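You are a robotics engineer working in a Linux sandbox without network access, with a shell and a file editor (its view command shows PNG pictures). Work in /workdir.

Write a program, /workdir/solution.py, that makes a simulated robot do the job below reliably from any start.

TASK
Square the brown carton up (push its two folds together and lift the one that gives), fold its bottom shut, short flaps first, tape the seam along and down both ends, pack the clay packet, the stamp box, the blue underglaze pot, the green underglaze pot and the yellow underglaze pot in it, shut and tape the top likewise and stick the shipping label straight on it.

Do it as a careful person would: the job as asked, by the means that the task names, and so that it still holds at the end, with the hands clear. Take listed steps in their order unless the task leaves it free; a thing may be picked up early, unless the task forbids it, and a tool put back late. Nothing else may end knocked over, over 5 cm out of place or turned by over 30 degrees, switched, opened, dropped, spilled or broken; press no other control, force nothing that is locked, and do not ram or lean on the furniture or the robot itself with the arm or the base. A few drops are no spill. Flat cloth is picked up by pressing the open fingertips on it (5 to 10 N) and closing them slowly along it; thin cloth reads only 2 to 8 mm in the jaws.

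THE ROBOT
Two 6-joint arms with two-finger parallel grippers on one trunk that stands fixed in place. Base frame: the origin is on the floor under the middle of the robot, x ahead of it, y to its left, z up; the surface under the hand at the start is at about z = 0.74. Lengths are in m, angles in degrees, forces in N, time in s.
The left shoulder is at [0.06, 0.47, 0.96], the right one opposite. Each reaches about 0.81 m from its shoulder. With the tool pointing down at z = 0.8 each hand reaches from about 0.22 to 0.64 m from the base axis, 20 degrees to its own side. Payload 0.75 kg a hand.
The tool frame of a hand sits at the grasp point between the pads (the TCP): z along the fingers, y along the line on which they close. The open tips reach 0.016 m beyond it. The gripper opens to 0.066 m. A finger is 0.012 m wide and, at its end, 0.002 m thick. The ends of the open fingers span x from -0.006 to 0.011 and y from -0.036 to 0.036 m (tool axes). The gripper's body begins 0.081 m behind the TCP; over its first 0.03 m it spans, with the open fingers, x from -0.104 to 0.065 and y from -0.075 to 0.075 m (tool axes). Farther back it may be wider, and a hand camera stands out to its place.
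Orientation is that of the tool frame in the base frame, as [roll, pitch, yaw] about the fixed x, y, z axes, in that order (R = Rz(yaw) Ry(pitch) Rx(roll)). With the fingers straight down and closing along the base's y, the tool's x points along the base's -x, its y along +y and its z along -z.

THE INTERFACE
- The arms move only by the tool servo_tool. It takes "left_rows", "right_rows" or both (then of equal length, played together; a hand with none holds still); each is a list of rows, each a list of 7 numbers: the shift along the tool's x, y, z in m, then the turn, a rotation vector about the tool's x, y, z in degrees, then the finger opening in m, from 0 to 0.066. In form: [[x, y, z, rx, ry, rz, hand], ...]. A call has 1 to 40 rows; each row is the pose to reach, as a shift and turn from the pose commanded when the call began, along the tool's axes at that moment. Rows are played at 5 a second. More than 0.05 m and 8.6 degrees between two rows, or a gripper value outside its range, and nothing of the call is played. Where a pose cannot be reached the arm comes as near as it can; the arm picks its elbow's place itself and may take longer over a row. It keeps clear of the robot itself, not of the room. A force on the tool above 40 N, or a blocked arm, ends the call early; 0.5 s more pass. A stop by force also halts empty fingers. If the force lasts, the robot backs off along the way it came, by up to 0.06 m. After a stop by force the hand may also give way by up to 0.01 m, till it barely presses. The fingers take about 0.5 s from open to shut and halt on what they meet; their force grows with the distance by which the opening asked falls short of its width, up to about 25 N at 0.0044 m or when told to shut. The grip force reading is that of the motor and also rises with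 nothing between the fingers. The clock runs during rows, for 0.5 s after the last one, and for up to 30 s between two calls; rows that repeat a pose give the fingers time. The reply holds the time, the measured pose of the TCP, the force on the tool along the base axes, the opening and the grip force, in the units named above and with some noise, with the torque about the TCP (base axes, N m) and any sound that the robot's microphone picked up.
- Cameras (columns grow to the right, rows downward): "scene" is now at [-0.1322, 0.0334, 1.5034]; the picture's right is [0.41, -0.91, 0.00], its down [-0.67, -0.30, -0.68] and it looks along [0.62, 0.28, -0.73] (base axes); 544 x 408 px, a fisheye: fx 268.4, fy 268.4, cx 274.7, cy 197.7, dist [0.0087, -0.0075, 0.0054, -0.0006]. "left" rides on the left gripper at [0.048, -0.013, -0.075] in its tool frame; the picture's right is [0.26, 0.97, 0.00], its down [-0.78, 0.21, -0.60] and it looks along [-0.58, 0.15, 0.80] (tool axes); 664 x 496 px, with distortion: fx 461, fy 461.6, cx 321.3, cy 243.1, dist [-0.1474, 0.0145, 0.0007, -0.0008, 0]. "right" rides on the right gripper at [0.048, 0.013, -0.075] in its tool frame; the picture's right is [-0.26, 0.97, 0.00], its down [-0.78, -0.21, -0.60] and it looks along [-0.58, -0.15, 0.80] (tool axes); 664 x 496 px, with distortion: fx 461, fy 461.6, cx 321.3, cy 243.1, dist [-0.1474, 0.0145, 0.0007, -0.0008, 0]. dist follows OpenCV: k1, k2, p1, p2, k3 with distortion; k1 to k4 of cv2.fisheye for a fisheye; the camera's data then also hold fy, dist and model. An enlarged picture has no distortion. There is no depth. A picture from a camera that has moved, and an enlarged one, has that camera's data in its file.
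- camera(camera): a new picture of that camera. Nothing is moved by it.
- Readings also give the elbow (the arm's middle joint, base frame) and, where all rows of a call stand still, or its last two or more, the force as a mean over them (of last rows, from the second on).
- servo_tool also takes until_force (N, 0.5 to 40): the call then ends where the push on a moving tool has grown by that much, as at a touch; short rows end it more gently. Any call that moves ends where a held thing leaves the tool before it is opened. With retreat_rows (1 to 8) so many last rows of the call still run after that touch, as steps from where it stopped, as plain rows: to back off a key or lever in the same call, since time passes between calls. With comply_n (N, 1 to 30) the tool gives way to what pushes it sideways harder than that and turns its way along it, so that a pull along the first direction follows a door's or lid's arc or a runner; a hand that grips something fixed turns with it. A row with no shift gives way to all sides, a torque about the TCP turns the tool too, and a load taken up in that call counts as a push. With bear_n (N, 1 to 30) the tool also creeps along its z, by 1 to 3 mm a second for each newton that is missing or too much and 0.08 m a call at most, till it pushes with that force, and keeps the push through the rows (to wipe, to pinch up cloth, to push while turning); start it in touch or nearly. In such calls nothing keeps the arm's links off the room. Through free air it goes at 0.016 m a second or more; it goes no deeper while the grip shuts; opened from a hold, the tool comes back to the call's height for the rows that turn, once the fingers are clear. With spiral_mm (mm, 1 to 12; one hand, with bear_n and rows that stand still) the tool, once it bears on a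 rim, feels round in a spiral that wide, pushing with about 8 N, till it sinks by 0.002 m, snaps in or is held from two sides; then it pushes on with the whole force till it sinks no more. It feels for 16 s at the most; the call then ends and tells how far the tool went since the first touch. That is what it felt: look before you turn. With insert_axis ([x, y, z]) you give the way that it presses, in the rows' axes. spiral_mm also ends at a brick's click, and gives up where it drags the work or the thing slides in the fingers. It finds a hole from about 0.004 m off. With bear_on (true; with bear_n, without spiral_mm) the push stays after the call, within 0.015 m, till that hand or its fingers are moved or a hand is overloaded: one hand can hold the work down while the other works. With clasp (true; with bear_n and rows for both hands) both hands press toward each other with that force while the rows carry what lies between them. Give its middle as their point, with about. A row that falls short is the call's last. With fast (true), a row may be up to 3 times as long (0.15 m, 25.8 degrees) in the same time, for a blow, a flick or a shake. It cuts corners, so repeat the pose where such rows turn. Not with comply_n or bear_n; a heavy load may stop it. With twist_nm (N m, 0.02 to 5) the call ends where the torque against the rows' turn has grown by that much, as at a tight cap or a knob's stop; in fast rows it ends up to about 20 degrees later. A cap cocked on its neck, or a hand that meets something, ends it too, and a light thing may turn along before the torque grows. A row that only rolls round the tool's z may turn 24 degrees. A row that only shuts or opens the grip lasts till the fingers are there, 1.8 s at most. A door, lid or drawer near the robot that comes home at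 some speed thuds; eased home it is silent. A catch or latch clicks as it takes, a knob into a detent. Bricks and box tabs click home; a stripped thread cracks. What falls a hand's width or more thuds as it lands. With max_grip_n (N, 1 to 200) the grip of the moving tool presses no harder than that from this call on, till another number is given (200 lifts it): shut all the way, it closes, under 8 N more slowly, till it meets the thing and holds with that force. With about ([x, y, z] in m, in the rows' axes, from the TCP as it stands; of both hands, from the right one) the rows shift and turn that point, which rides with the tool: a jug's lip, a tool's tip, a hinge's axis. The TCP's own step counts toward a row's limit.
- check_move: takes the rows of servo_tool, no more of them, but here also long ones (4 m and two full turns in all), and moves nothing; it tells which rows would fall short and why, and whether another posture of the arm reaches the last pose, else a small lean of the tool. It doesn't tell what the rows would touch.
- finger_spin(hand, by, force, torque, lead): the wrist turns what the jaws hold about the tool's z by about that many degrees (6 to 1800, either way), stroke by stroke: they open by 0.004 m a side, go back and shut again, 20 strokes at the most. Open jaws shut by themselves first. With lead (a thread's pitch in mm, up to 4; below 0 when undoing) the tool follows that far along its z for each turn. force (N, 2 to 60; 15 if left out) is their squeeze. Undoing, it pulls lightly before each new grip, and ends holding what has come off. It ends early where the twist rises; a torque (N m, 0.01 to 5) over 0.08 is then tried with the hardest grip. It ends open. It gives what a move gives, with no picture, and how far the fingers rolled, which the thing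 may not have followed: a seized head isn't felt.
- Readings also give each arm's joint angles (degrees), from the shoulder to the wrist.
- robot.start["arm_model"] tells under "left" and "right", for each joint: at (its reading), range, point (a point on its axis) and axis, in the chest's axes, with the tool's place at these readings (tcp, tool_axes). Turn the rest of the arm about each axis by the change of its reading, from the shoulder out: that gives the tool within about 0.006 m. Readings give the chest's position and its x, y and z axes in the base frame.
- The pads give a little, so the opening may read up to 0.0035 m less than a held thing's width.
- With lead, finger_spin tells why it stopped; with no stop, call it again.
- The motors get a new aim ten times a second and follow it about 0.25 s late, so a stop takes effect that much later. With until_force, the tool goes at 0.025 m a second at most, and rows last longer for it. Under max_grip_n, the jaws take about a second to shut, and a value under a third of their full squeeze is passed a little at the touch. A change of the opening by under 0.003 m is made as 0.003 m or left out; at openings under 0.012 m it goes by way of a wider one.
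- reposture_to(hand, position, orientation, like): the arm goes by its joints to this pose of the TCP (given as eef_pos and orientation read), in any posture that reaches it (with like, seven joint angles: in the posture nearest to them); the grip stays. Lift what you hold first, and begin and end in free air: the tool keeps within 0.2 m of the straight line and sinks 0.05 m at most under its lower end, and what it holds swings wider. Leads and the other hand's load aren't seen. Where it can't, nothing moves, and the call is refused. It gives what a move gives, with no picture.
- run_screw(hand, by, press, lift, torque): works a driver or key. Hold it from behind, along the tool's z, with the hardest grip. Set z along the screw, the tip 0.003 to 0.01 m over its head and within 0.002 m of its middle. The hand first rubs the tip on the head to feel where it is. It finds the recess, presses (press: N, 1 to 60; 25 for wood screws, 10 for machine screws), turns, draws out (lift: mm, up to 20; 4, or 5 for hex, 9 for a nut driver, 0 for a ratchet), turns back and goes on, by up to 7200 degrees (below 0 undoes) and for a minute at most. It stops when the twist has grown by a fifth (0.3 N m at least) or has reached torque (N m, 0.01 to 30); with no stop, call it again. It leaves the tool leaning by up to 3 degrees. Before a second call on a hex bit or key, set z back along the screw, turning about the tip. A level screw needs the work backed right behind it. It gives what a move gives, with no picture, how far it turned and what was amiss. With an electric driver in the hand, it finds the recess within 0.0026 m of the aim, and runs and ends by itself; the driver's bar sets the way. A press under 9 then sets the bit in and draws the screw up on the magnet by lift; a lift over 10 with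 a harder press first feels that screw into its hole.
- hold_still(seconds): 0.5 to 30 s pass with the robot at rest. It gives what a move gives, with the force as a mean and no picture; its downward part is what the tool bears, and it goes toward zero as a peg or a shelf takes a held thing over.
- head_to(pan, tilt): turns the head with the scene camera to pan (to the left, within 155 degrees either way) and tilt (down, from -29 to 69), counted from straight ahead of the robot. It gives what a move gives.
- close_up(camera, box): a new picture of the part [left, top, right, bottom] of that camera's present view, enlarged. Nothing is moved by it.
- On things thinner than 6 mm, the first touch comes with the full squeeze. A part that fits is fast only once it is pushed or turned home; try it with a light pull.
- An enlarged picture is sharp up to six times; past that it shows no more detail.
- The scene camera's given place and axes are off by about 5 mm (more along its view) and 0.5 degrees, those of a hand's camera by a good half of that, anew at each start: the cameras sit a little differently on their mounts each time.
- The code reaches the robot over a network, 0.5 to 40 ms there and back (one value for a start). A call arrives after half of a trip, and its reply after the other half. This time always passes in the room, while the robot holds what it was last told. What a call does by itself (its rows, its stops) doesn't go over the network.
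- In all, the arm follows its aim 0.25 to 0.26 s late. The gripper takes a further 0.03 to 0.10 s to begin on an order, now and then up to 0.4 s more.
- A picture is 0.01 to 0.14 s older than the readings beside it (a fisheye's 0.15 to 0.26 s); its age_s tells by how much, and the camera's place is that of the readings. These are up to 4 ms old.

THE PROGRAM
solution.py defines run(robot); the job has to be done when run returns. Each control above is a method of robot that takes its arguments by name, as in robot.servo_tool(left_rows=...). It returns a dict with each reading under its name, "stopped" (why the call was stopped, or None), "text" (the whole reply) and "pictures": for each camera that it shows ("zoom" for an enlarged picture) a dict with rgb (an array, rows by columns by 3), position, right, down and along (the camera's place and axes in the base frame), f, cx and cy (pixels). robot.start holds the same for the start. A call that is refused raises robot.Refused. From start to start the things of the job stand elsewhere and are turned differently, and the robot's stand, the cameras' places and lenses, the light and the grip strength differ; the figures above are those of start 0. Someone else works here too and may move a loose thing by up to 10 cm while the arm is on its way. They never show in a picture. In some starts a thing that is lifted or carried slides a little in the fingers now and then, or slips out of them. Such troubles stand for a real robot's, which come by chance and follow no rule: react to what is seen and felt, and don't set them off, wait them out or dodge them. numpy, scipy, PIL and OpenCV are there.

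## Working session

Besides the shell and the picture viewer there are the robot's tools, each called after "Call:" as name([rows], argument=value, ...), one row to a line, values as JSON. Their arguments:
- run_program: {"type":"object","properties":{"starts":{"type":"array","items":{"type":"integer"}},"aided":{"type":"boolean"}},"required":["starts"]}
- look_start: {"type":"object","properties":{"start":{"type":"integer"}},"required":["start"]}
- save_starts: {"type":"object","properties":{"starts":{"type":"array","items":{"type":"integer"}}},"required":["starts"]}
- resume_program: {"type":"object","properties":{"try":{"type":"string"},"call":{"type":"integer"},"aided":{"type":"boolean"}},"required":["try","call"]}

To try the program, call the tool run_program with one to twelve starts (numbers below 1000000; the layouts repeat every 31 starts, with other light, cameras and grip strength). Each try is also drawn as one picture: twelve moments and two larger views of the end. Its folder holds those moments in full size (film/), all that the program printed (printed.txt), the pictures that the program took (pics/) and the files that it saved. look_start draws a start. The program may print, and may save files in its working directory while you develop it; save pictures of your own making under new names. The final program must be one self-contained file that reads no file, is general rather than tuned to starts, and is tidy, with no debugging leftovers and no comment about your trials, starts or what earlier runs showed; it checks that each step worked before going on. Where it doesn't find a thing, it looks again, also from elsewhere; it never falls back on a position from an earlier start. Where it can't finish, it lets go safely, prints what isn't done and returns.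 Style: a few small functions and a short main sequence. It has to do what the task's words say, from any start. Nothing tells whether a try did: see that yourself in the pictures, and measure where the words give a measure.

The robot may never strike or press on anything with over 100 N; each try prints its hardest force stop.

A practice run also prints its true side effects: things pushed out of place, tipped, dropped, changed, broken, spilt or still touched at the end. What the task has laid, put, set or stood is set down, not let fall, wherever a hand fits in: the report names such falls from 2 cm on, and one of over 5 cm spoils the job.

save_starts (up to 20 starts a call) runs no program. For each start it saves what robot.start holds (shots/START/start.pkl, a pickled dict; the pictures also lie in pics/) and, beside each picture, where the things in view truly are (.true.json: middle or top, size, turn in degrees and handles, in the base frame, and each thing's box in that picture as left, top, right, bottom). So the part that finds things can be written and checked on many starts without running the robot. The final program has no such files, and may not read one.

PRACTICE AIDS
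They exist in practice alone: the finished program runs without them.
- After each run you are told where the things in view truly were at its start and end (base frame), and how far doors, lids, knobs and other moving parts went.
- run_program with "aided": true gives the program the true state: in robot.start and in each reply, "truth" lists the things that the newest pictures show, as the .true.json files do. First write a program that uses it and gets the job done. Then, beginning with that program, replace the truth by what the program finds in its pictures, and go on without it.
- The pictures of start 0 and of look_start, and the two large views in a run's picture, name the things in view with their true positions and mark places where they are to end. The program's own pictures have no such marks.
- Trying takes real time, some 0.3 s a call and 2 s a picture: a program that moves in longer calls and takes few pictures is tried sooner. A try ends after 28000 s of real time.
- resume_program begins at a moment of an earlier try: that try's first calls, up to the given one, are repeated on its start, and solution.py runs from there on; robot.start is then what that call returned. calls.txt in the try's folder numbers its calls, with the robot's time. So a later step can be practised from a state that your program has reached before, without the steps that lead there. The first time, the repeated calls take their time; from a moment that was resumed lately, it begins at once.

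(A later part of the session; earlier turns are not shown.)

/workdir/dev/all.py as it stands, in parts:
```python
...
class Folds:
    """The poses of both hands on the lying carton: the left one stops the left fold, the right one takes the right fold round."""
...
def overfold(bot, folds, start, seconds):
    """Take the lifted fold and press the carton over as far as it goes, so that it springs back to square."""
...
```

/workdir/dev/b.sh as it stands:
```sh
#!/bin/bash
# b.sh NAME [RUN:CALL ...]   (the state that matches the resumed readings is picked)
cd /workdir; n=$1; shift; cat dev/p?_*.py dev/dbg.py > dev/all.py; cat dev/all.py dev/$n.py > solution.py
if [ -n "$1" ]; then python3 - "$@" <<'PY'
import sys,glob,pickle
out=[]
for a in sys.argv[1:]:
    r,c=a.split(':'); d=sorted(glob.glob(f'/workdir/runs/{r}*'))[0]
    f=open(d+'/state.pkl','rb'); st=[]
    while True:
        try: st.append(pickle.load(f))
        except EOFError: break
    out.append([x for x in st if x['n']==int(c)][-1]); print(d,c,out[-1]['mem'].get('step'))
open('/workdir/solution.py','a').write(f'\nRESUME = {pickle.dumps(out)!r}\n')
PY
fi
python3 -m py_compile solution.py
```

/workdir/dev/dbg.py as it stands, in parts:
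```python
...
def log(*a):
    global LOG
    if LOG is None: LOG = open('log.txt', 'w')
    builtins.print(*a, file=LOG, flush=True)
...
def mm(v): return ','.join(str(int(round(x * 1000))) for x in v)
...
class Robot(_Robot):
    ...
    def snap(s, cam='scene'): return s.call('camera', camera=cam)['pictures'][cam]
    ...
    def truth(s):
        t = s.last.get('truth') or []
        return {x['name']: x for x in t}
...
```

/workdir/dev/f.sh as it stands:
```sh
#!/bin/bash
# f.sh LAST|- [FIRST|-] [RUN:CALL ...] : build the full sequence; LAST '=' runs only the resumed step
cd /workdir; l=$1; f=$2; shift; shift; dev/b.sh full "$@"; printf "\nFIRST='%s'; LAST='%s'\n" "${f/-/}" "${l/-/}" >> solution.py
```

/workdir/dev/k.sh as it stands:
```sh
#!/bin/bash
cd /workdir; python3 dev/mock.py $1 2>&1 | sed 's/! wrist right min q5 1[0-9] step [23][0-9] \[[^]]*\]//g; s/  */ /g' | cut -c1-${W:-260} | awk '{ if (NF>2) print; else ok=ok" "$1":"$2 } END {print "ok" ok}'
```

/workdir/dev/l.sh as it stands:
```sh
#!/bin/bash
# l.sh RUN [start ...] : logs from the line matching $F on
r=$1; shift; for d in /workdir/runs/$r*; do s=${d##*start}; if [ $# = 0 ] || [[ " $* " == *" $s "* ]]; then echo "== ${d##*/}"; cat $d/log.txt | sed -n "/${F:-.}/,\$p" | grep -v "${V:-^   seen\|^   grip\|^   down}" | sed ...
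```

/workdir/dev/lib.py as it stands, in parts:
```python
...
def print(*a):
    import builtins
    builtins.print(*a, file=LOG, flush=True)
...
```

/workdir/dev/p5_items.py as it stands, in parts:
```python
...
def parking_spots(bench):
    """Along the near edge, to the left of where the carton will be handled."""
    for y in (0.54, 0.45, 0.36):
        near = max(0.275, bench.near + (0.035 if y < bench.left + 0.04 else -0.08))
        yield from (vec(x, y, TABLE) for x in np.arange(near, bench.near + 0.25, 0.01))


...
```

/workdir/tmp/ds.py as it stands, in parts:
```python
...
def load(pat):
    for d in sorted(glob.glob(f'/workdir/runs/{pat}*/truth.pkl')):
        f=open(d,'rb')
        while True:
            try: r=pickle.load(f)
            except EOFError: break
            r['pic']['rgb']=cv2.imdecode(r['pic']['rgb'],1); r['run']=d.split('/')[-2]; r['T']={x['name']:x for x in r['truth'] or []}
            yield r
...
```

View /workdir/runs/106_start21/film.png

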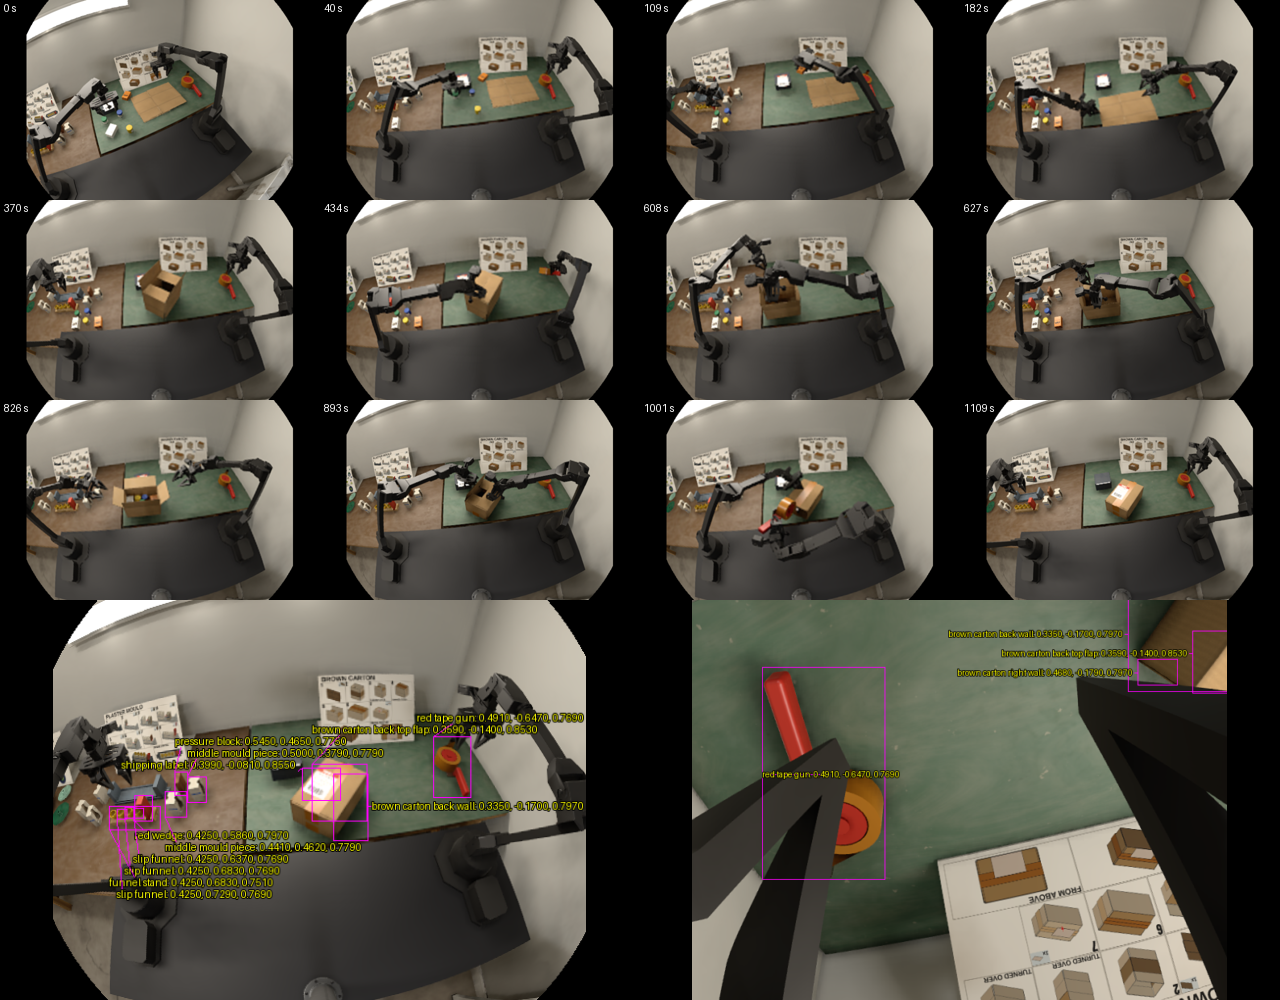

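```bash
cd /workdir && sed -i 's/for y in (0.54, 0.45, 0.36):/for y in (0.54, 0.45, 0.36, 0.63):/' dev/p5_items.py && dev/f.sh clear - && dev/k.sh 16,21,28,12,18 && dev/f.sh - - && dev/k.sh 2,7,12,16,21
```

```text
ok 16:94s 21:125s 28:115s 12:119s 18:129s
ok 2:835s 7:816s 12:865s 16:829s 21:869s
```

Call:
run_program(starts=[2,7,12,10,20], aided=true)

```text
start 2: the program ran to its end; ended at 531 s after 256 calls; force stops 0; side effects: none; picture: runs/109_start2/film.png
truly, at the start (base frame, m): brown carton middle [0.48, -0.156, 0.742], turned -82.0 degrees; clay packet middle [0.501, 0.221, 0.759], turned 177.0 degrees; brown carton inside top [0.431, -0.163, 0.818], turned -82.0 degrees; stamp box middle [0.509, 0.056, 0.756], turned -89.0 degrees; blue underglaze pot middle [0.349, 0.126, 0.763], turned -142.0 degrees; green underglaze pot middle [0.418, 0.014, 0.763], turned -58.0 degrees; yellow underglaze pot middle [0.426, 0.182, 0.763], turned 85.0 degrees; shipping label middle [0.616, 0.2, 0.815], turned -93.0 degrees; brown carton left bottom flap middle [0.387, -0.134, 0.748], turned to 0.0 degrees (shut 90.0, open 0.0); brown carton front bottom flap middle [0.388, -0.169, 0.742], turned to 0.0 degrees (shut 90.0, open 0.0); brown carton back bottom flap middle [0.408, -0.317, 0.751], turned to 0.0 degrees (shut 90.0, open 0.0); brown carton left wall middle [0.476, -0.121, 0.748], turned to 2.0 degrees (shut 90.0, open 0.0); brown carton back wall middle [0.501, -0.304, 0.751], turned to 178.0 degrees (shut 90.0, open 0.0); brown carton left top flap middle [0.565, -0.109, 0.748], turned to 0.0 degrees (shut 90.0, open 0.0); brown carton front top flap middle [0.573, -0.143, 0.742], turned to 0.0 degrees (shut 90.0,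 open 0.0); brown carton back top flap middle [0.594, -0.292, 0.751], turned to 0.0 degrees (shut 90.0, open 0.0)
truly, at the end (base frame, m): brown carton middle [0.309, -0.003, 0.871], turned -4.0 degrees; clay packet middle [0.282, 0.452, 0.759], turned -92.0 degrees; brown carton inside top [0.315, 0.074, 0.921], turned -4.0 degrees; stamp box middle [0.372, 0.368, 0.756], turned -92.0 degrees; blue underglaze pot middle [0.277, 0.54, 0.763], turned -142.0 degrees; green underglaze pot middle [0.356, 0.452, 0.763], turned -57.0 degrees; yellow underglaze pot middle [0.338, 0.541, 0.763], turned 86.0 degrees; shipping label middle [0.616, 0.2, 0.815], turned -93.0 degrees; brown carton right wall middle [0.424, 0.066, 0.871], turned to 92.3 degrees (shut 90.0, open 0.0); brown carton right bottom flap middle [0.386, 0.067, 0.918], turned to 96.9 degrees (shut 90.0, open 0.0); brown carton right top flap middle [0.423, 0.066, 0.781], turned to 0.1 degrees (shut 90.0, open 0.0); red tape gun middle [0.467, 0.04, 0.767], turned 78.0 degrees; brown carton front bottom flap middle [0.312, 0.036, 0.927], turned to 90.3 degrees (shut 90.0, open 0.0); brown carton left wall middle [0.2, 0.083, 0.871], turned to 92.3 degrees (shut 90.0, open 0.0); brown carton left bottom flap middle [0.239, 0.081, 0.92], turned to 94.1 degrees (shut 90.0, open 0.0); brown carton front top flap middle [0.309, -0.002, 0.778], turned to 1.4 degrees (shut 90.0, open 0.0)
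truly, parts that move: brown carton left bottom flap turns from 90 (shut) to 0 (open) degrees: 0 at the start, -1.4 to 156.6 on the way, 94.1 at the end; brown carton front bottom flap turns from 90 (shut) to 0 (open) degrees: 0 at the start, -31.4 to 90.8 on the way, 90.3 at the end; brown carton back bottom flap turns from 90 (shut) to 0 (open) degrees: 0 at the start, -33.7 to 90.6 on the way, 87.5 at the end; brown carton left wall turns from 90 (shut) to 0 (open) degrees: 2 at the start, 2 to 135 on the way, 92.3 at the end; brown carton back wall turns from 90 (shut) to 0 (open) degrees: 178 at the start, 45 to 178 on the way, 87.7 at the end; brown carton left top flap turns from 90 (shut) to 0 (open) degrees: 0 at the start, 0 to 0 on the way, -0 at the end; brown carton front top flap turns from 90 (shut) to 0 (open) degrees: 0 at the start, -0.5 to 3.9 on the way, 1.4 at the end; brown carton back top flap turns from 90 (shut) to 0 (open) degrees: 0 at the start, -1 to 7.4 on the way, 7.4 at the end

start 7: the program ran to its end; ended at 1018 s after 494 calls; force stops 0; side effects: none; picture: runs/109_start7/film.png
truly, at the start (base frame, m): brown carton middle [0.389, -0.075, 0.742], turned -76.0 degrees; clay packet middle [0.453, 0.282, 0.759], turned 64.0 degrees; brown carton inside top [0.341, -0.086, 0.818], turned -76.0 degrees; stamp box middle [0.468, 0.152, 0.756], turned 127.0 degrees; blue underglaze pot middle [0.366, 0.25, 0.763], turned 90.0 degrees; green underglaze pot middle [0.338, 0.158, 0.763], turned 139.0 degrees; yellow underglaze pot middle [0.325, 0.318, 0.763], turned -26.0 degrees; shipping label middle [0.59, 0.271, 0.815], turned -68.0 degrees; brown carton left bottom flap middle [0.294, -0.061, 0.748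], turned to 0.0 degrees (shut 90.0, open 0.0); brown carton left wall middle [0.381, -0.04, 0.748], turned to 2.0 degrees (shut 90.0, open 0.0); brown carton front bottom flap middle [0.298, -0.097, 0.742], turned to 0.0 degrees (shut 90.0, open 0.0); brown carton left top flap middle [0.468, -0.019, 0.748], turned to 0.0 degrees (shut 90.0, open 0.0); brown carton back wall middle [0.424, -0.22, 0.751], turned to 178.0 degrees (shut 90.0, open 0.0); brown carton back bottom flap middle [0.333, -0.242, 0.751], turned to 0.0 degrees (shut 90.0, open 0.0); brown carton front top flap middle [0.48, -0.053, 0.742], turned to 0.0 degrees (shut 90.0, open 0.0); brown carton back top flap middle [0.515, -0.198, 0.751], turned to 0.0 degrees (shut 90.0, open 0.0)
truly, at the end (base frame, m): brown carton middle [0.44, -0.033, 0.797], turned -39.0 degrees; green underglaze pot middle [0.393, -0.085, 0.766], turned -167.0 degrees; shipping label middle [0.418, -0.071, 0.855], turned -127.0 degrees; middle mould piece middle [0.5, 0.578, 0.779], turned -85.0 degrees; middle mould piece middle [0.435, 0.663, 0.779], turned -98.0 degrees; red tape gun middle [0.502, -0.437, 0.769], turned -10.0 degrees; brown carton back top flap middle [0.372, -0.127, 0.853], turned to 90.2 degrees (shut 90.0, open 0.0); brown carton back wall middle [0.348, -0.156, 0.797], turned to 92.6 degrees (shut 90.0, open 0.0); brown carton right top flap middle [0.45, -0.143, 0.846], turned to 94.7 degrees (shut 90.0, open 0.0); pressure block middle [0.545, 0.665, 0.775], turned -86.0 degrees; red wedge middle [0.425, 0.786, 0.797], turned -90.0 degrees
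truly, parts that move: brown carton left bottom flap turns from 90 (shut) to 0 (open) degrees: 0 at the start, -1.1 to 155.3 on the way, 89.7 at the end; brown carton left wall turns from 90 (shut) to 0 (open) degrees: 2 at the start, 2 to 135 on the way, 87.4 at the end; brown carton front bottom flap turns from 90 (shut) to 0 (open) degrees: 0 at the start, -31.7 to 90.6 on the way, 90 at the end; brown carton left top flap turns from 90 (shut) to 0 (open) degrees: 0 at the start, -83.2 to 146.5 on the way, 90.8 at the end; brown carton back wall turns from 90 (shut) to 0 (open) degrees: 178 at the start, 45 to 178 on the way, 92.6 at the end; brown carton back bottom flap turns from 90 (shut) to 0 (open) degrees: 0 at the start, -30.6 to 90.5 on the way, 90 at the end; brown carton front top flap turns from 90 (shut) to 0 (open) degrees: 0 at the start, -124.4 to 90.4 on the way, 90.3 at the end; brown carton back top flap turns from 90 (shut) to 0 (open) degrees: 0 at the start, -30.1 to 90.6 on the way, 90.2 at the end

start 12: the program ran to its end; ended at 328 s after 160 calls; force stops 0; side effects: carton right is still touched; carton front bottom is still touched; picture: runs/109_start12/film.png
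truly, at the start (base frame, m): brown carton middle [0.484, -0.243, 0.742], turned -64.0 degrees; clay packet middle [0.481, 0.167, 0.759], turned 13.0 degrees; brown carton inside top [0.439, -0.265, 0.818], turned -64.0 degrees; stamp box middle [0.433, 0.038, 0.756], turned 73.0 degrees; blue underglaze pot middle [0.4, 0.151, 0.763], turned 177.0 degrees; green underglaze pot middle [0.613, 0.151, 0.763], turned 28.0 degrees; yellow underglaze pot middle [0.489, -0.061, 0.763], turned -2.0 degrees; shipping label middle [0.582, 0.003, 0.815], turned -91.0 degrees; brown carton left bottom flap middle [0.388, -0.251, 0.748], turned to 0.0 degrees (shut 90.0, open 0.0); brown carton front bottom flap middle [0.4, -0.284, 0.742], turned to 0.0 degrees (shut 90.0, open 0.0); brown carton left wall middle [0.469, -0.211, 0.748], turned to 2.0 degrees (shut 90.0, open 0.0); brown carton back bottom flap middle [0.465, -0.419, 0.751], turned to 0.0 degrees (shut 90.0, open 0.0); brown carton back wall middle [0.549, -0.378, 0.751], turned to 178.0 degrees (shut 90.0, open 0.0); brown carton left top flap middle [0.55, -0.172, 0.748], turned to 0.0 degrees (shut 90.0, open 0.0); brown carton front top flap middle [0.568, -0.202, 0.742], turned to 0.0 degrees (shut 90.0, open 0.0); label feeder middle [0.608, 0.002, 0.777], turned -91.0 degrees
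truly, at the end (base frame, m): brown carton middle [0.303, -0.563, 0.868], turned -98.0 degrees; clay packet middle [0.36, 0.542, 0.759], turned 96.0 degrees; stamp box middle [0.276, 0.452, 0.756], turned 96.0 degrees; blue underglaze pot middle [0.272, 0.541, 0.763], turned 177.0 degrees; green underglaze pot middle [0.438, 0.364, 0.763], turned 31.0 degrees; yellow underglaze pot middle [0.436, 0.541, 0.763], turned -1.0 degrees; shipping label middle [0.582, 0.003, 0.815], turned -91.0 degrees; brown carton right wall middle [0.29, -0.553, 1.016], turned to 77.3 degrees (shut 90.0, open 0.0); brown carton back wall middle [0.292, -0.443, 0.964], turned to 102.7 degrees (shut 90.0, open 0.0); brown carton right top flap middle [0.38, -0.551, 1.023], turned to -0.2 degrees (shut 90.0, open 0.0); brown carton back top flap middle [0.385, -0.441, 0.972], turned to 0.4 degrees (shut 90.0, open 0.0); brown carton right bottom flap middle [0.2, -0.555, 1.008], turned to -0.4 degrees (shut 90.0, open 0.0); brown carton back bottom flap middle [0.198, -0.445, 0.956], turned to 0.4 degrees (shut 90.0, open 0.0); brown carton front top flap middle [0.396, -0.56, 0.876], turned to 1.3 degrees (shut 90.0, open 0.0); brown carton front bottom flap middle [0.209, -0.565, 0.86], turned to 0.2 degrees (shut 90.0, open 0.0); brown carton left wall middle [0.305, -0.453, 0.816], turned to 77.3 degrees (shut 90.0, open 0.0)
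truly, parts that move: brown carton left bottom flap turns from 90 (shut) to 0 (open) degrees: 0 at the start, -9.9 to 0.1 on the way, -1.9 at the end; brown carton front bottom flap turns from 90 (shut) to 0 (open) degrees: 0 at the start, -0.1 to 0.2 on the way, 0.2 at the end; brown carton left wall turns from 90 (shut) to 0 (open) degrees: 2 at the start, 2 to 135.1 on the way, 77.3 at the end; brown carton back bottom flap turns from 90 (shut) to 0 (open) degrees: 0 at the start, 0 to 0.4 on the way, 0.4 at the end; brown carton back wall turns from 90 (shut) to 0 (open) degrees: 178 at the start, 45 to 178 on the way, 102.7 at the end; brown carton left top flap turns from 90 (shut) to 0 (open) degrees: 0 at the start, 0 to 0.3 on the way, 0.3 at the end; brown carton front top flap turns from 90 (shut) to 0 (open) degrees: 0 at the start, -0.1 to 2.7 on the way, 1.3 at the end; brown carton back top flap turns from 90 (shut) to 0 (open) degrees: 0 at the start, 0 to 0.4 on the way, 0.4 at the end

start 10: the program ran to its end; ended at 1016 s after 494 calls; force stops 0; side effects: none; picture: runs/109_start10/film.png
truly, at the start (base frame, m): brown carton middle [0.422, -0.139, 0.742], turned -128.0 degrees; clay packet middle [0.365, 0.276, 0.759], turned 114.0 degrees; brown carton inside top [0.383, -0.109, 0.818], turned -128.0 degrees; stamp box middle [0.312, 0.163, 0.756], turned 78.0 degrees; blue underglaze pot middle [0.515, 0.279, 0.763], turned 109.0 degrees; green underglaze pot middle [0.315, 0.089, 0.763], turned 162.0 degrees; yellow underglaze pot middle [0.276, 0.25, 0.763], turned 6.0 degrees; shipping label middle [0.546, 0.134, 0.815], turned -116.0 degrees; brown carton left bottom flap middle [0.373, -0.056, 0.748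], turned to 0.0 degrees (shut 90.0, open 0.0); brown carton front bottom flap middle [0.348, -0.081, 0.742], turned to 0.0 degrees (shut 90.0, open 0.0); brown carton left wall middle [0.444, -0.111, 0.748], turned to 2.0 degrees (shut 90.0, open 0.0); brown carton back bottom flap middle [0.256, -0.2, 0.751], turned to 0.0 degrees (shut 90.0, open 0.0); brown carton back wall middle [0.33, -0.257, 0.751], turned to 178.0 degrees (shut 90.0, open 0.0); brown carton left top flap middle [0.515, -0.167, 0.748], turned to 0.0 degrees (shut 90.0, open 0.0); brown carton front top flap middle [0.496, -0.197, 0.742], turned to 0.0 degrees (shut 90.0, open 0.0); label feeder middle [0.569, 0.122, 0.777], turned -116.0 degrees
truly, at the end (base frame, m): brown carton middle [0.436, -0.038, 0.797], turned -41.0 degrees; green underglaze pot middle [0.391, -0.09, 0.766], turned -146.0 degrees; shipping label middle [0.406, -0.077, 0.855], turned -131.0 degrees; middle mould piece middle [0.45, 0.528, 0.779], turned -85.0 degrees; middle mould piece middle [0.385, 0.613, 0.779], turned -98.0 degrees; red tape gun middle [0.46, -0.515, 0.769], turned -26.0 degrees; pressure block middle [0.495, 0.615, 0.775], turned -86.0 degrees; red wedge middle [0.375, 0.736, 0.797], turned -90.0 degrees; brown carton back top flap middle [0.364, -0.129, 0.853], turned to 90.2 degrees (shut 90.0, open 0.0); brown carton back wall middle [0.339, -0.157, 0.797], turned to 92.4 degrees (shut 90.0, open 0.0); brown carton right top flap middle [0.442, -0.147, 0.846], turned to 94.5 degrees (shut 90.0, open 0.0); brown carton right wall middle [0.472, -0.171, 0.797], turned to 87.6 degrees (shut 90.0, open 0.0)
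truly, parts that move: brown carton left bottom flap turns from 90 (shut) to 0 (open) degrees: 0 at the start, -1.9 to 154.5 on the way, 89.7 at the end; brown carton front bottom flap turns from 90 (shut) to 0 (open) degrees: 0 at the start, -32.8 to 90.5 on the way, 90 at the end; brown carton left wall turns from 90 (shut) to 0 (open) degrees: 2 at the start, 2 to 135 on the way, 87.6 at the end; brown carton back bottom flap turns from 90 (shut) to 0 (open) degrees: 0 at the start, -33.4 to 90.5 on the way, 90 at the end; brown carton back wall turns from 90 (shut) to 0 (open) degrees: 178 at the start, 45 to 178 on the way, 92.4 at the end; brown carton left top flap turns from 90 (shut) to 0 (open) degrees: 0 at the start, -85 to 146.6 on the way, 90 at the end; brown carton front top flap turns from 90 (shut) to 0 (open) degrees: 0 at the start, -117.7 to 90.4 on the way, 90.3 at the end; brown carton back top flap turns from 90 (shut) to 0 (open) degrees: 0 at the start, -30.3 to 90.5 on the way, 90.2 at the end

start 20: the program ran to its end; ended at 1058 s after 519 calls; force stops 0; side effects: none; picture: runs/109_start20/film.png
truly, at the start (base frame, m): clay packet middle [0.383, 0.138, 0.759], turned -95.0 degrees; brown carton inside top [0.254, -0.195, 0.818], turned -85.0 degrees; stamp box middle [0.445, 0.024, 0.756], turned 112.0 degrees; blue underglaze pot middle [0.277, 0.11, 0.763], turned 5.0 degrees; green underglaze pot middle [0.341, 0.037, 0.763], turned -67.0 degrees; yellow underglaze pot middle [0.493, -0.101, 0.763], turned 43.0 degrees; shipping label middle [0.545, 0.101, 0.815], turned -92.0 degrees; brown carton left wall middle [0.3, -0.155, 0.748], turned to 2.0 degrees (shut 90.0, open 0.0); brown carton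 front top flap middle [0.397, -0.182, 0.742], turned to 0.0 degrees (shut 90.0, open 0.0); brown carton left top flap middle [0.39, -0.147, 0.748], turned to 0.0 degrees (shut 90.0, open 0.0); brown carton back wall middle [0.316, -0.34, 0.751], turned to 178.0 degrees (shut 90.0, open 0.0); brown carton back top flap middle [0.409, -0.331, 0.751], turned to 0.0 degrees (shut 90.0, open 0.0); brown carton left bottom flap middle [0.21, -0.163, 0.748], turned to 0.0 degrees (shut 90.0, open 0.0); brown carton back bottom flap middle [0.223, -0.348, 0.751], turned to 0.0 degrees (shut 90.0, open 0.0); label feeder middle [0.571, 0.1, 0.777], turned -92.0 degrees; leaflet middle [0.713, -0.191, 0.873], turned -91.0 degrees
truly, at the end (base frame, m): brown carton middle [0.443, -0.042, 0.797], turned -41.0 degrees; green underglaze pot middle [0.394, -0.091, 0.766], turned -43.0 degrees; shipping label middle [0.429, -0.085, 0.855], turned -123.0 degrees; middle mould piece middle [0.385, 0.563, 0.779], turned -98.0 degrees; middle mould piece middle [0.45, 0.478, 0.779], turned -85.0 degrees; red wedge middle [0.375, 0.686, 0.797], turned -90.0 degrees; red tape gun middle [0.461, -0.567, 0.769], turned 27.0 degrees; pressure block middle [0.495, 0.565, 0.775], turned -86.0 degrees; brown carton back top flap middle [0.372, -0.133, 0.853], turned to 90.2 degrees (shut 90.0, open 0.0); slip funnel middle [0.375, 0.737, 0.769], turned -90.0 degrees; brown carton back wall middle [0.347, -0.162, 0.797], turned to 92.4 degrees (shut 90.0, open 0.0); brown carton right top flap middle [0.45, -0.152, 0.846], turned to 94.5 degrees (shut 90.0, open 0.0); brown carton right wall middle [0.479, -0.176, 0.797], turned to 87.6 degrees (shut 90.0, open 0.0); slip funnel middle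 [0.375, 0.783, 0.769], turned -90.0 degrees
truly, parts that move: brown carton left wall turns from 90 (shut) to 0 (open) degrees: 2 at the start, 2 to 135 on the way, 87.6 at the end; brown carton front top flap turns from 90 (shut) to 0 (open) degrees: 0 at the start, -117.9 to 90.4 on the way, 90.3 at the end; brown carton left top flap turns from 90 (shut) to 0 (open) degrees: 0 at the start, -84.6 to 146.5 on the way, 90.1 at the end; brown carton back wall turns from 90 (shut) to 0 (open) degrees: 178 at the start, 45 to 178 on the way, 92.4 at the end; brown carton back top flap turns from 90 (shut) to 0 (open) degrees: 0 at the start, -29.9 to 90.4 on the way, 90.2 at the end; brown carton left bottom flap turns from 90 (shut) to 0 (open) degrees: 0 at the start, -0.7 to 156.8 on the way, 89.7 at the end; brown carton back bottom flap turns from 90 (shut) to 0 (open) degrees: 0 at the start, -35.6 to 90.5 on the way, 90 at the end; brown carton front bottom flap turns from 90 (shut) to 0 (open) degrees: 0 at the start, -28 to 90.4 on the way, 89.9 at the end
```

```bash
cd /workdir; python3 dev/s.py 109; F='## short' N=70 dev/l.sh 109 2; F='## open' dev/l.sh 109 12
```

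```text
109_start10 #clear:7 !41 shift>set_down l the force on the tool chan; #open:67 f f t38 t92 #stand:100 #bring:107 bb #spread:116 b #short:122 b #long:130 bb g [r False r , r 0.007] b #flip:216 b (0.003) #flare:224 bbbb #pack:270 bbbbb #back:347 bbb #short2:367 b #long2:376 bb g [r False r , r 0.008] b #label:463 bb stuck 2,28 0.8 0.84; 
109_start12 #clear:8 #open:83 f f f t3 f !118 open_carton>lift_fold r the arm was blocked (hand ; t3 f f t36 FAILURE the carton is not to be seen [main, 2010, open_carton, 1010, see_tube, 1985, see_tube, 833, find, 325]; 
109_start2 #clear:8 !18 shift>set_down l the force on the tool chan; !30 shift>set_down l the force on the tool chan; !42 shift>set_down l the force on the tool chan; !54 shift>set_down l the force on the tool chan; !66 shift>set_down l the force on the tool chan; #open:68 f f f t37 t92 #stand:108 #bring:115 bb #spread:124 bb #short:137 b #long:145 bb g [r True 0.025] !236 thud; bb !no IK 240 right 0 464,-43,915 d 0.596 seal>slide_to>take_b; !no IK 241 right 0 451,-28,861 d 0.634 seal>slide_to>take_b; (0.15) !no IK 242 right 0 414,2,861 d 0.619 seal>slide_to>take_by_; !no IK 243 right 0 470,-50,1001 d 0.621 seal>slide_to>take_; b !no IK 247 right 0 464,-43,915 d 0.596 seal>slide_to>take_b; !no IK 248 right 0 450,-28,861 d 0.633 seal>slide_to>take_b; (0.148) !no IK 249 right 0 413,2,861 d 0.618 seal>slide_to>take_by_; !no IK 250 right 0 469,-48,1001 d 0.621 seal>slide_to>take_; b !no IK 254 right 0 464,-43,915 d 0.596 seal>slide_to>take_b; !no IK 255 right 0 450,-28,861 d 0.634 seal>slide_to>take_b; (0.143) !no IK 256 right 0 414,2,861 d 0.619 seal>slide_to>take_by_; FAILURE the carton cannot be clasped [main, 2010, seal, 1558, slide_to, 1136, take_by_corners, 1124]; 
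109_start20 #clear:7 !17 shift>set_down l the force on the tool chan; !29 shift>set_down l the force on the tool chan; #open:82 f f f t39 !113 open_carton>overfold r the held thing left the to; t92 #stand:123 #bring:130 bb #spread:139 b #short:145 b #long:153 bb g [r False r 0.012] b #flip:245 b (0.011) #flare:253 bbbb #pack:299 bbb !343 pack>set_down l the force on the tool chan; !344 pack>set_down l the force on the tool chan; bb #back:378 bb #short2:390 b #long2:399 bb g [r False r 0.01] b #label:486 b !493 stick_label>take_label l the arm was blocked (hand ; !494 swing>fly l the held thing left the to; b stuck -14,35 9.3 0.69; 
109_start7 #clear:7 #open:67 f f t37 t92 #stand:100 #bring:107 bb #spread:116 b #short:122 b #long:130 bb g [r False r , r 0.006] b #flip:216 b (0.003) #flare:224 bbbb #pack:270 bbbbb #back:347 bbb #short2:367 b #long2:376 bb g [r False r 0.009] b #label:463 bb stuck -3,34 2.7 0.79; 
== 109_start2
## short 137
   T bb=-13 bw=93 lb=157 lw=87 rb=162 rw=87 ('335,-141,872', -42.0, 90) ('386,-83,922', -42.0, None)
   score 0.1 -15,106,-11,102
145 box 390,-89,927 138 skew -3 err 0,2 0,-1 -15,106,-11,102 fb=-12 rb=102
## long 145
7,6 -12,1 l:116,-3,-56 r:-108,-1,-56 L1,73,24 e-8,-8,5 R11,-70,55 e-2,1,-2 bb=1 fb=15 lb=99 lw=87 rb=98
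5,6 -7,-1 l:116,2,-56 r:-108,1,-56 L0,77,23 e-4,-5,5 R10,-47,44 e-3,1,-5 bb=2 bt=2 fb=37 lb=98 lw=87 rb=98
6,0 -10,0 l:116,0,-56 r:-108,-1,-56 L3,61,59 e-8,-6,2 R7,-28,5 e0,1,0 bb=13 fb=90 ft=2 lb=94 lw=88 rb=98
4,1 11,0 l:115,-1,-56 r:-108,-1,-56 L1,55,59 e7,5,8 R7,-28,5 e0,1,0 bb=19 fb=90 ft=2 lb=94 lw=88 rb=98
6,1 12,0 l:115,-1,-56 r:-108,-1,-56 L0,56,59 e7,5,9 R7,-28,5 e0,1,0 bb=19 fb=90 ft=2 lb=94 lw=88 rb=98
9,1 9,0 l:115,-1,-56 r:-108,-1,-56 L-1,54,56 e6,3,6 R7,-28,5 e0,0,0 bb=21 fb=90 ft=2 lb=94 lw=88 rb=98
10,1 21,0 l:115,-2,-56 r:-108,-3,-56 L-1,47,47 e15,11,13 R5,-29,5 e1,-1,0 bb=29 fb=90 ft=3 lb=96 lw=88 rb=98
13,1 19,0 l:115,-2,-56 r:-108,-4,-56 L-2,47,45 e16,10,12 R5,-30,5 e1,-2,0 bb=29 fb=91 ft=4 lb=98 lw=88 rb=98
15,1 0,0 l:115,-2,-56 r:-108,-4,-56 L1,35,30 e6,3,-3 R5,-30,5 e1,-2,0 bb=57 fb=91 ft=4 lb=101 lw=88 rb=98
 l:115,-2,-56 r:-108,-4,-56 L4,24,4 e1,1,0 R5,-30,5 e1,-2,0 bb=91 fb=91 ft=4 lb=101 lw=88 rb=98
   score 0.096 53,88,89,86
172 box 387,-87,927 135 skew -1 err 1,1 0,1 53,88,89,86 bb=53 fb=91 ft=3 lb=101 rb=98
   score 0.098 93,94,93,94
178 box 385,-85,927 134 skew -1 err 0,4 0,0 93,94,93,94 bb=91 fb=91 lb=103 rb=98
   gun 559,-580,769 10 -79,-15,0 0
   gun score 0.68
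190 seen -102,3,35 held -13,2,-5 1,2,0
   gun score 0.68
192 seen -101,10,45 held -19,10,-3 0,3,0
-155,40 115 pv 4 -1 true -169,2,39 be 114 ln 0 f 6,-6,-6 l:109,-6,-60
-150,-42 134 pv 3 0 true -159,0,-47 be 133 ln 0 f 3,-2,-3 l:109,-6,-60
-126,-42 134 pv 3 0 true -135,-2,-53 be 134 ln -1 f -6,6,-5 l:109,-6,-60
   ! 197 seal>tape>roll_tape>roll_up_far_end>go heard: rip
-125,-32 134,9 pv 2 -5 true -125,-2,-41 be 131 ln -2 f -7,1,-8 l:109,-6,-60
   ! 198 seal>tape>roll_tape>roll_up_far_end>go heard: rip
-125,8 130,8 pv 2 -8 true -127,-3,-9 be 125 ln -2 f -5,0,-9 l:110,-6,-60
-125,14 124,1 pv 6 -3 true -131,8,4 be 122 ln 2 f -6,6,-3 l:109,-6,-60
-120,36 116 pv 7 -3 true -137,10,24 be 113 ln 3 f 0,0,-8 l:109,-6,-60
-94,28 108 pv 7 -3 true -110,13,25 be 105 ln 4 f -4,7,-3 l:109,-6,-60
   roller score 0.69
202 seen -112,18,20 miss 0,0,0
   ! 203 seal>tape>roll_tape>roll_along_seam>follow>go heard: rip
-94,12 103,1,9 pv 8 -1 true -126,-6,-2 be 100 ln 0 f -5,4,-1 l:109,-6,-60
   roller score 0.73
204 seen -109,-5,12 miss 0,0,10
   ! 205 seal>tape>roll_tape>roll_along_seam>follow>go heard: rip
-55,12 94,1,9 pv 9 -8 true -125,-1,-18 be 82 ln 2 f -8,5,-2 l:110,-6,-60
   roller score 0.41
206 seen -105,-15,12 miss 0,0,26
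   ! 207 seal>tape>roll_tape>roll_along_seam>follow>go heard: rip
-55,12 94,1,9 pv 9 -9 true -126,9,-34 be 81 ln 5 f -7,7,-1 l:110,-6,-60
   roller score 0.08
208 seen 0 no miss 0,0,43
-15,12 84,1,9 pv 8 -14 true -128,9,-29 be 64 ln 5 f -14,3,-2 l:112,-11,-60
   roller score 0.09
210 seen 0 no miss 0,0,55
25,12 74,1,9 pv 13 -2 true 1,24,-51 be 70 ln 11 f -8,-3,-5
   roller score 0.25
213 seen 0 no miss 0,0,69
60,12 67,1,9 pv 14 -6 true 4,36,-48 be 57 ln 12 f -12,0,-3
   roller score 0.38
215 seen 49,24,12 miss -6,0,76
60,12 67,1,9 pv 15 -6 true -1,25,-50 be 56 ln 8 f -15,2,-2
   roller score 0.28
217 seen 0 no miss -6,0,79
85,12 63,1,9 pv 14 -7 true 2,28,-44 be 50 ln 6 f -20,4,1
   roller score 0.3
219 seen 0 no miss -6,0,77
103,12 61,1,8 pv 16 -9 true 9,42,-31 be 46 ln 9 f -20,6,2
108,14 60,0,1 pv 16 -9 true 19,43,-15 be 44 ln 10 f -15,5,0
118,24 50 pv 16 -8 true 38,48,13 be 35 ln 12 f -17,4,3
124,22 30 pv 22 -5 true 76,80,15 be 19 ln 19 f -16,5,5
   ! 226 seal>tape>roll_tape>roll_down_near_end>go heard: snap
137,12 28 pv 28 -5 true 97,105,14 be 16 ln 26 f -16,2,7
137,-7 24 pv 29 -8 true 95,108,16 be 8 ln 25 f -17,2,12 l:277,-39,-82
== 109_start12
## open 83
86 flat 143,-182,0 -64
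93 flat 11,-6,0 -92
100 flat 2,1,0 -90
111 tube 370,-82,740 -84,3 err 2,-4 0,1
112 flat 1,-23,0 -84
   ! 118 open_carton>lift_fold stopped in row 20 (right hand): the arm was blocked (hand on something outside)
118 L p356,48,753 e0,0,0 r0,0,0 f-1,3,3 w0 | R p420,-308,881 e0,0,0 r0,0,0 f0,-1,2 w50 |
123 tube 382,-71,740 -82,3 err 2,-4 0,1
124 flat 15,-13,0 -81
131 flat 1,2,0 -90
142 tube 379,-36,740 -90,36 err 0,-2 0,2
   T bw=85 lw=95 ('380,-28,743', -90.0, 1) ('331,-29,820', -90.0, None)
FAILURE the carton is not to be seen [('main', 2010), ('open_carton', 1010), ('see_tube', 1985), ('see_tube', 833), ('find', 325)]
```

View /workdir/runs/109_start2/film.png

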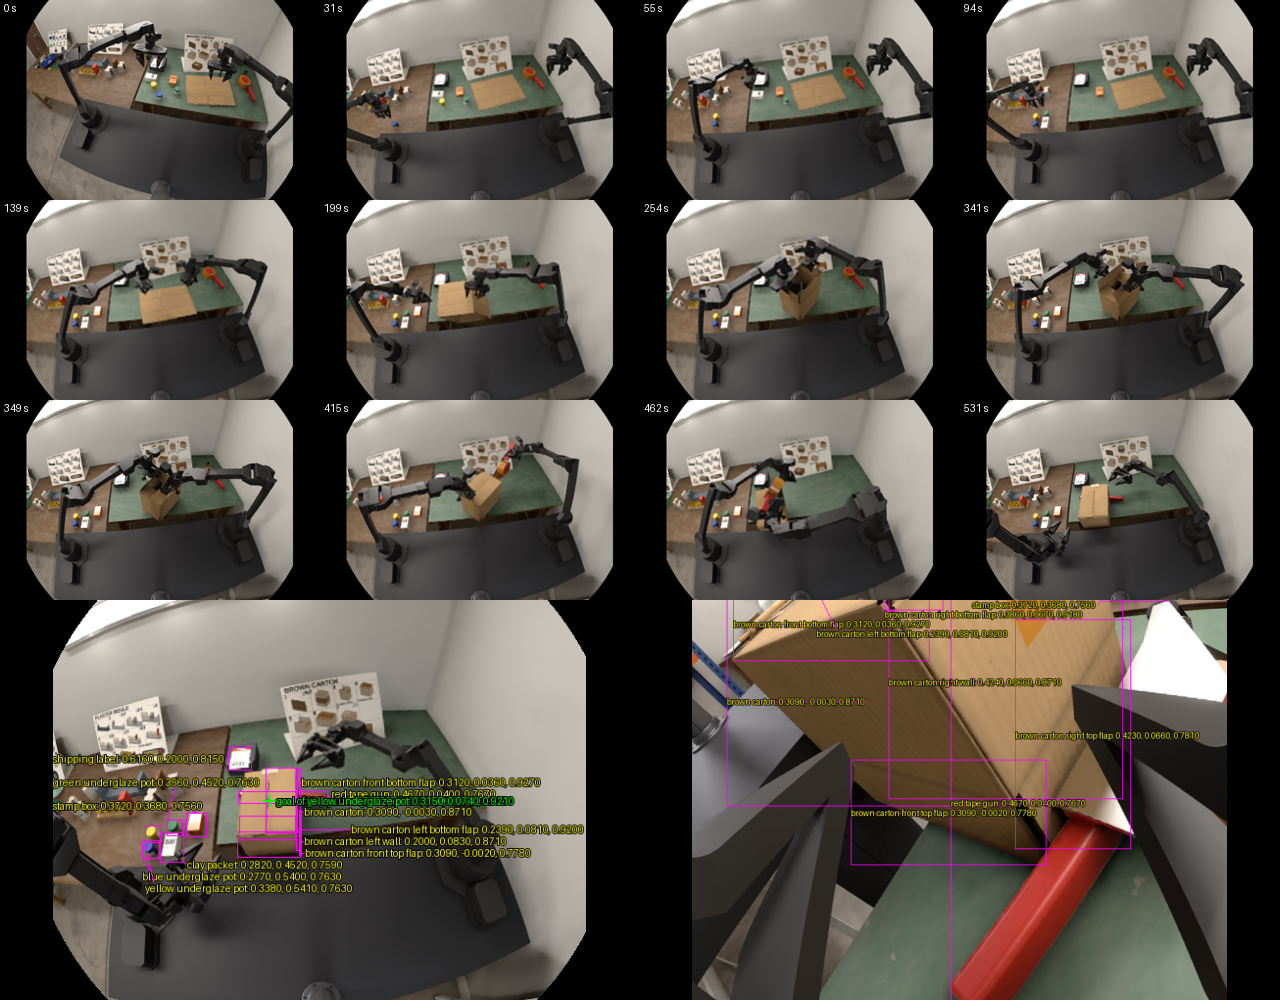

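```bash
cd /workdir && for s in 7 10 20; do echo == $s; grep -h "seen .*held\|^-125,8 \|^-120,36\|^-94,\|^-55,\|^[0-9]* seen.*miss" runs/109_start$s/log.txt | awk '/held/{k=0} {k++} k<9' | sed 's/ l:.*//; s/ ln.*//' | cut -c1-70; done
```

```text
== 7
166 seen -103,30,39 held -12,0,-9 -3,12,-1
168 seen -107,17,49 held -14,1,-6 -1,14,-2
-125,8 130,8 pv 12 -5 true -124,4,-2 be 126
-120,36 116 pv 12 0 true -128,0,24 be 115
-94,28 108 pv 12 0 true -102,1,21 be 107
178 seen -103,1,20 miss 0,0,0
-94,12 103,1,9 pv 12 2 true -102,3,10 be 104
180 seen -100,-1,12 miss 0,0,-1
-55,12 94,1,9 pv 10 2 true -62,-1,9 be 94
413 seen -104,17,43 held -8,3,-10 -3,11,-1
415 seen -106,11,48 held -12,3,-8 -3,13,-1
-125,8 130,8 pv 12 -5 true -124,-6,-6 be 125
-120,36 116 pv 11 1 true -127,-7,26 be 116
-94,28 108 pv 11 1 true -100,-9,20 be 108
425 seen -102,-9,20 miss 0,0,0
-94,12 103,1,9 pv 9 5 true -93,-8,13 be 107
427 seen -100,-8,12 miss 0,0,0
-55,12 94,1,9 pv 9 6 true -48,-2,12 be 98
== 10
166 seen -106,-8,46 held -5,-1,-7 1,0,-1
168 seen -106,9,50 held -6,0,-2 1,0,-3
-125,8 130,8 pv 1 0 true -83,10,20 be 132
-120,36 116 pv 1 1 true -128,6,34 be 114
-94,28 108 pv 1 2 true -98,4,27 be 107
178 seen -107,9,20 miss 0,0,0
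-94,12 103,1,9 pv 0 3 true -101,-4,10 be 102
180 seen -101,-1,12 miss 0,0,0
-55,12 94,1,9 pv 0 3 true -57,-5,10 be 94
413 seen -108,-10,48 held 0,0,-6 0,0,-1
415 seen -106,4,50 held -1,2,-3 0,1,-1
-125,8 130,8 pv 1 -2 true -107,0,16 be 130
-120,36 116 pv 2 1 true -126,-2,32 be 116
-94,28 108 pv 2 1 true -99,-1,25 be 108
425 seen -104,5,20 miss 0,0,0
-94,12 103,1,9 pv 2 3 true -100,-5,12 be 104
427 seen -99,-2,12 miss 0,0,-2
-55,12 94,1,9 pv 1 4 true -54,-7,13 be 96
== 20
193 seen -108,26,40 held -8,-3,-9 -2,12,0
195 seen -104,20,52 held -9,1,-4 -1,15,-1
-125,8 130,8 pv 13 -6 true -123,-8,-1 be 124
-120,36 116 pv 13 -1 true -127,-9,27 be 114
-94,28 108 pv 13 -1 true -98,-8,23 be 106
205 seen -106,-5,20 miss 0,0,0
-94,12 103,1,9 pv 12 2 true -100,-10,10 be 103
207 seen -98,-8,12 miss 0,0,1
-55,12 94,1,9 pv 11 2 true -55,-8,9 be 94
436 seen -102,20,49 held -2,2,-12 -3,13,-2
438 seen -103,11,49 held -5,3,-8 -3,14,-3
-125,8 130,8 pv 13 -7 true -126,-6,-16 be 122
-120,36 116 pv 13 -3 true -138,-6,16 be 110
-94,28 108 pv 12 0 true -105,-10,16 be 105
448 seen -103,-10,20 miss 0,0,0
-94,12 103,1,9 pv 8 3 true -106,-14,13 be 103
450 seen -107,-9,12 miss 0,0,-3
-55,12 94,1,9 pv 8 2 true -62,-10,13 be 93
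```

View /workdir/runs/109_start12/film.png

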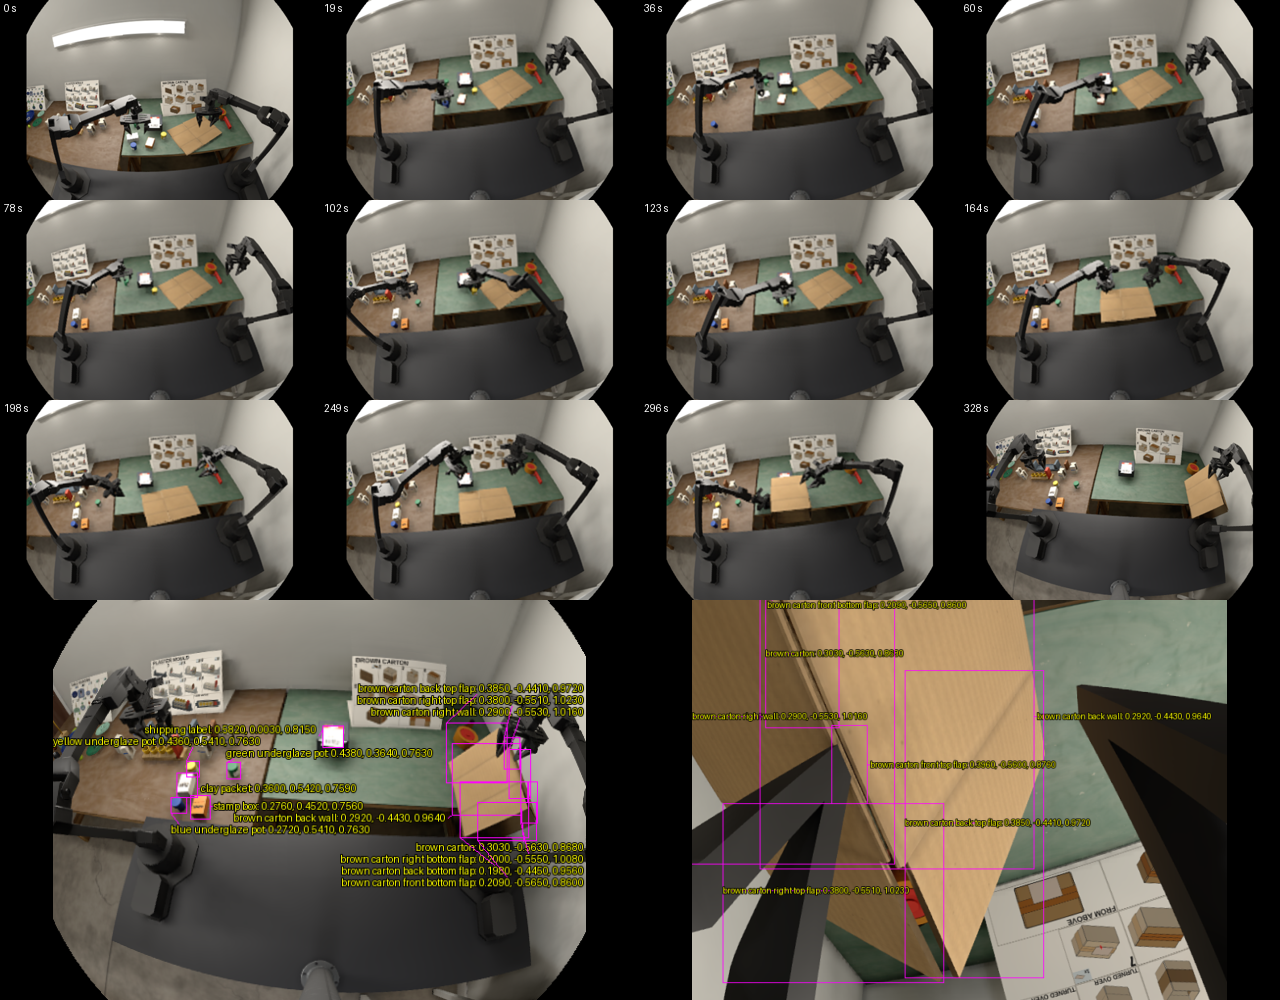

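```bash
cd /workdir && sed -n 140,160p runs/109_start12/calls.txt | tr '\n' ';'; cat > dev/e25.py <<'E'
def main(b):
    b.quiet=False; B=b.bench
    play=Robot.play
    def p2(s,steps,options):
        for i in range(0,len(steps),8):
            r=play(s,steps[i:i+8],options)
            if s.mem.get('go'): s.snap('right'); T=s.truth(); log('     ',*[(k[13:],mm(t['centre']),t.get('now')) for k,t in T.items() if k.endswith('wall')])
        return r
    a0=Robot.angles
    def an(s): s.mem['go']=1; Robot.play=p2
    Robot.angles=an
    overfold(b, Folds(b, B.tube), B.tube.angle, 5)
E
python3 - <<'E'
import pickle
f=open('/workdir/runs/109_start12/state.pkl','rb')
while 1:
    try: s=pickle.load(f)
    except EOFError: break
    if 141<=s['n']<=143: print(s['n'],s['bench']['tube'])
E
```

```text
140 276.4 s servo_tool;141 280.1 s servo_tool;142 280.1 s close_up;143 286.1 s servo_tool;144 287.8 s servo_tool;145 290.6 s servo_tool;146 295.6 s servo_tool;147 296.9 s servo_tool;148 300.5 s servo_tool;149 301.8 s servo_tool;150 307.4 s hold_still;151 312.3 s servo_tool;152 313.7 s servo_tool;153 316.3 s servo_tool;154 316.4 s close_up;155 322.1 s head_to;156 322.1 s camera;157 322.2 s close_up;158 328.0 s head_to;159 328.0 s camera;160 328.1 s close_up;141 (array([ 0.38028793, -0.04305001,  0.74      ]), np.float64(-90.025568), 33)
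142 (array([ 0.37876969, -0.03567157,  0.74      ]), np.float64(-90.38571197331034), np.float64(35.97569240938335))
143 (array([ 0.37876969, -0.03567157,  0.74      ]), np.float64(-90.38571197331034), np.float64(35.97569240938335))
```

```bash
cd /workdir && dev/b.sh e25 109_start12:142
```

```text
/workdir/runs/109_start12 142 open
```

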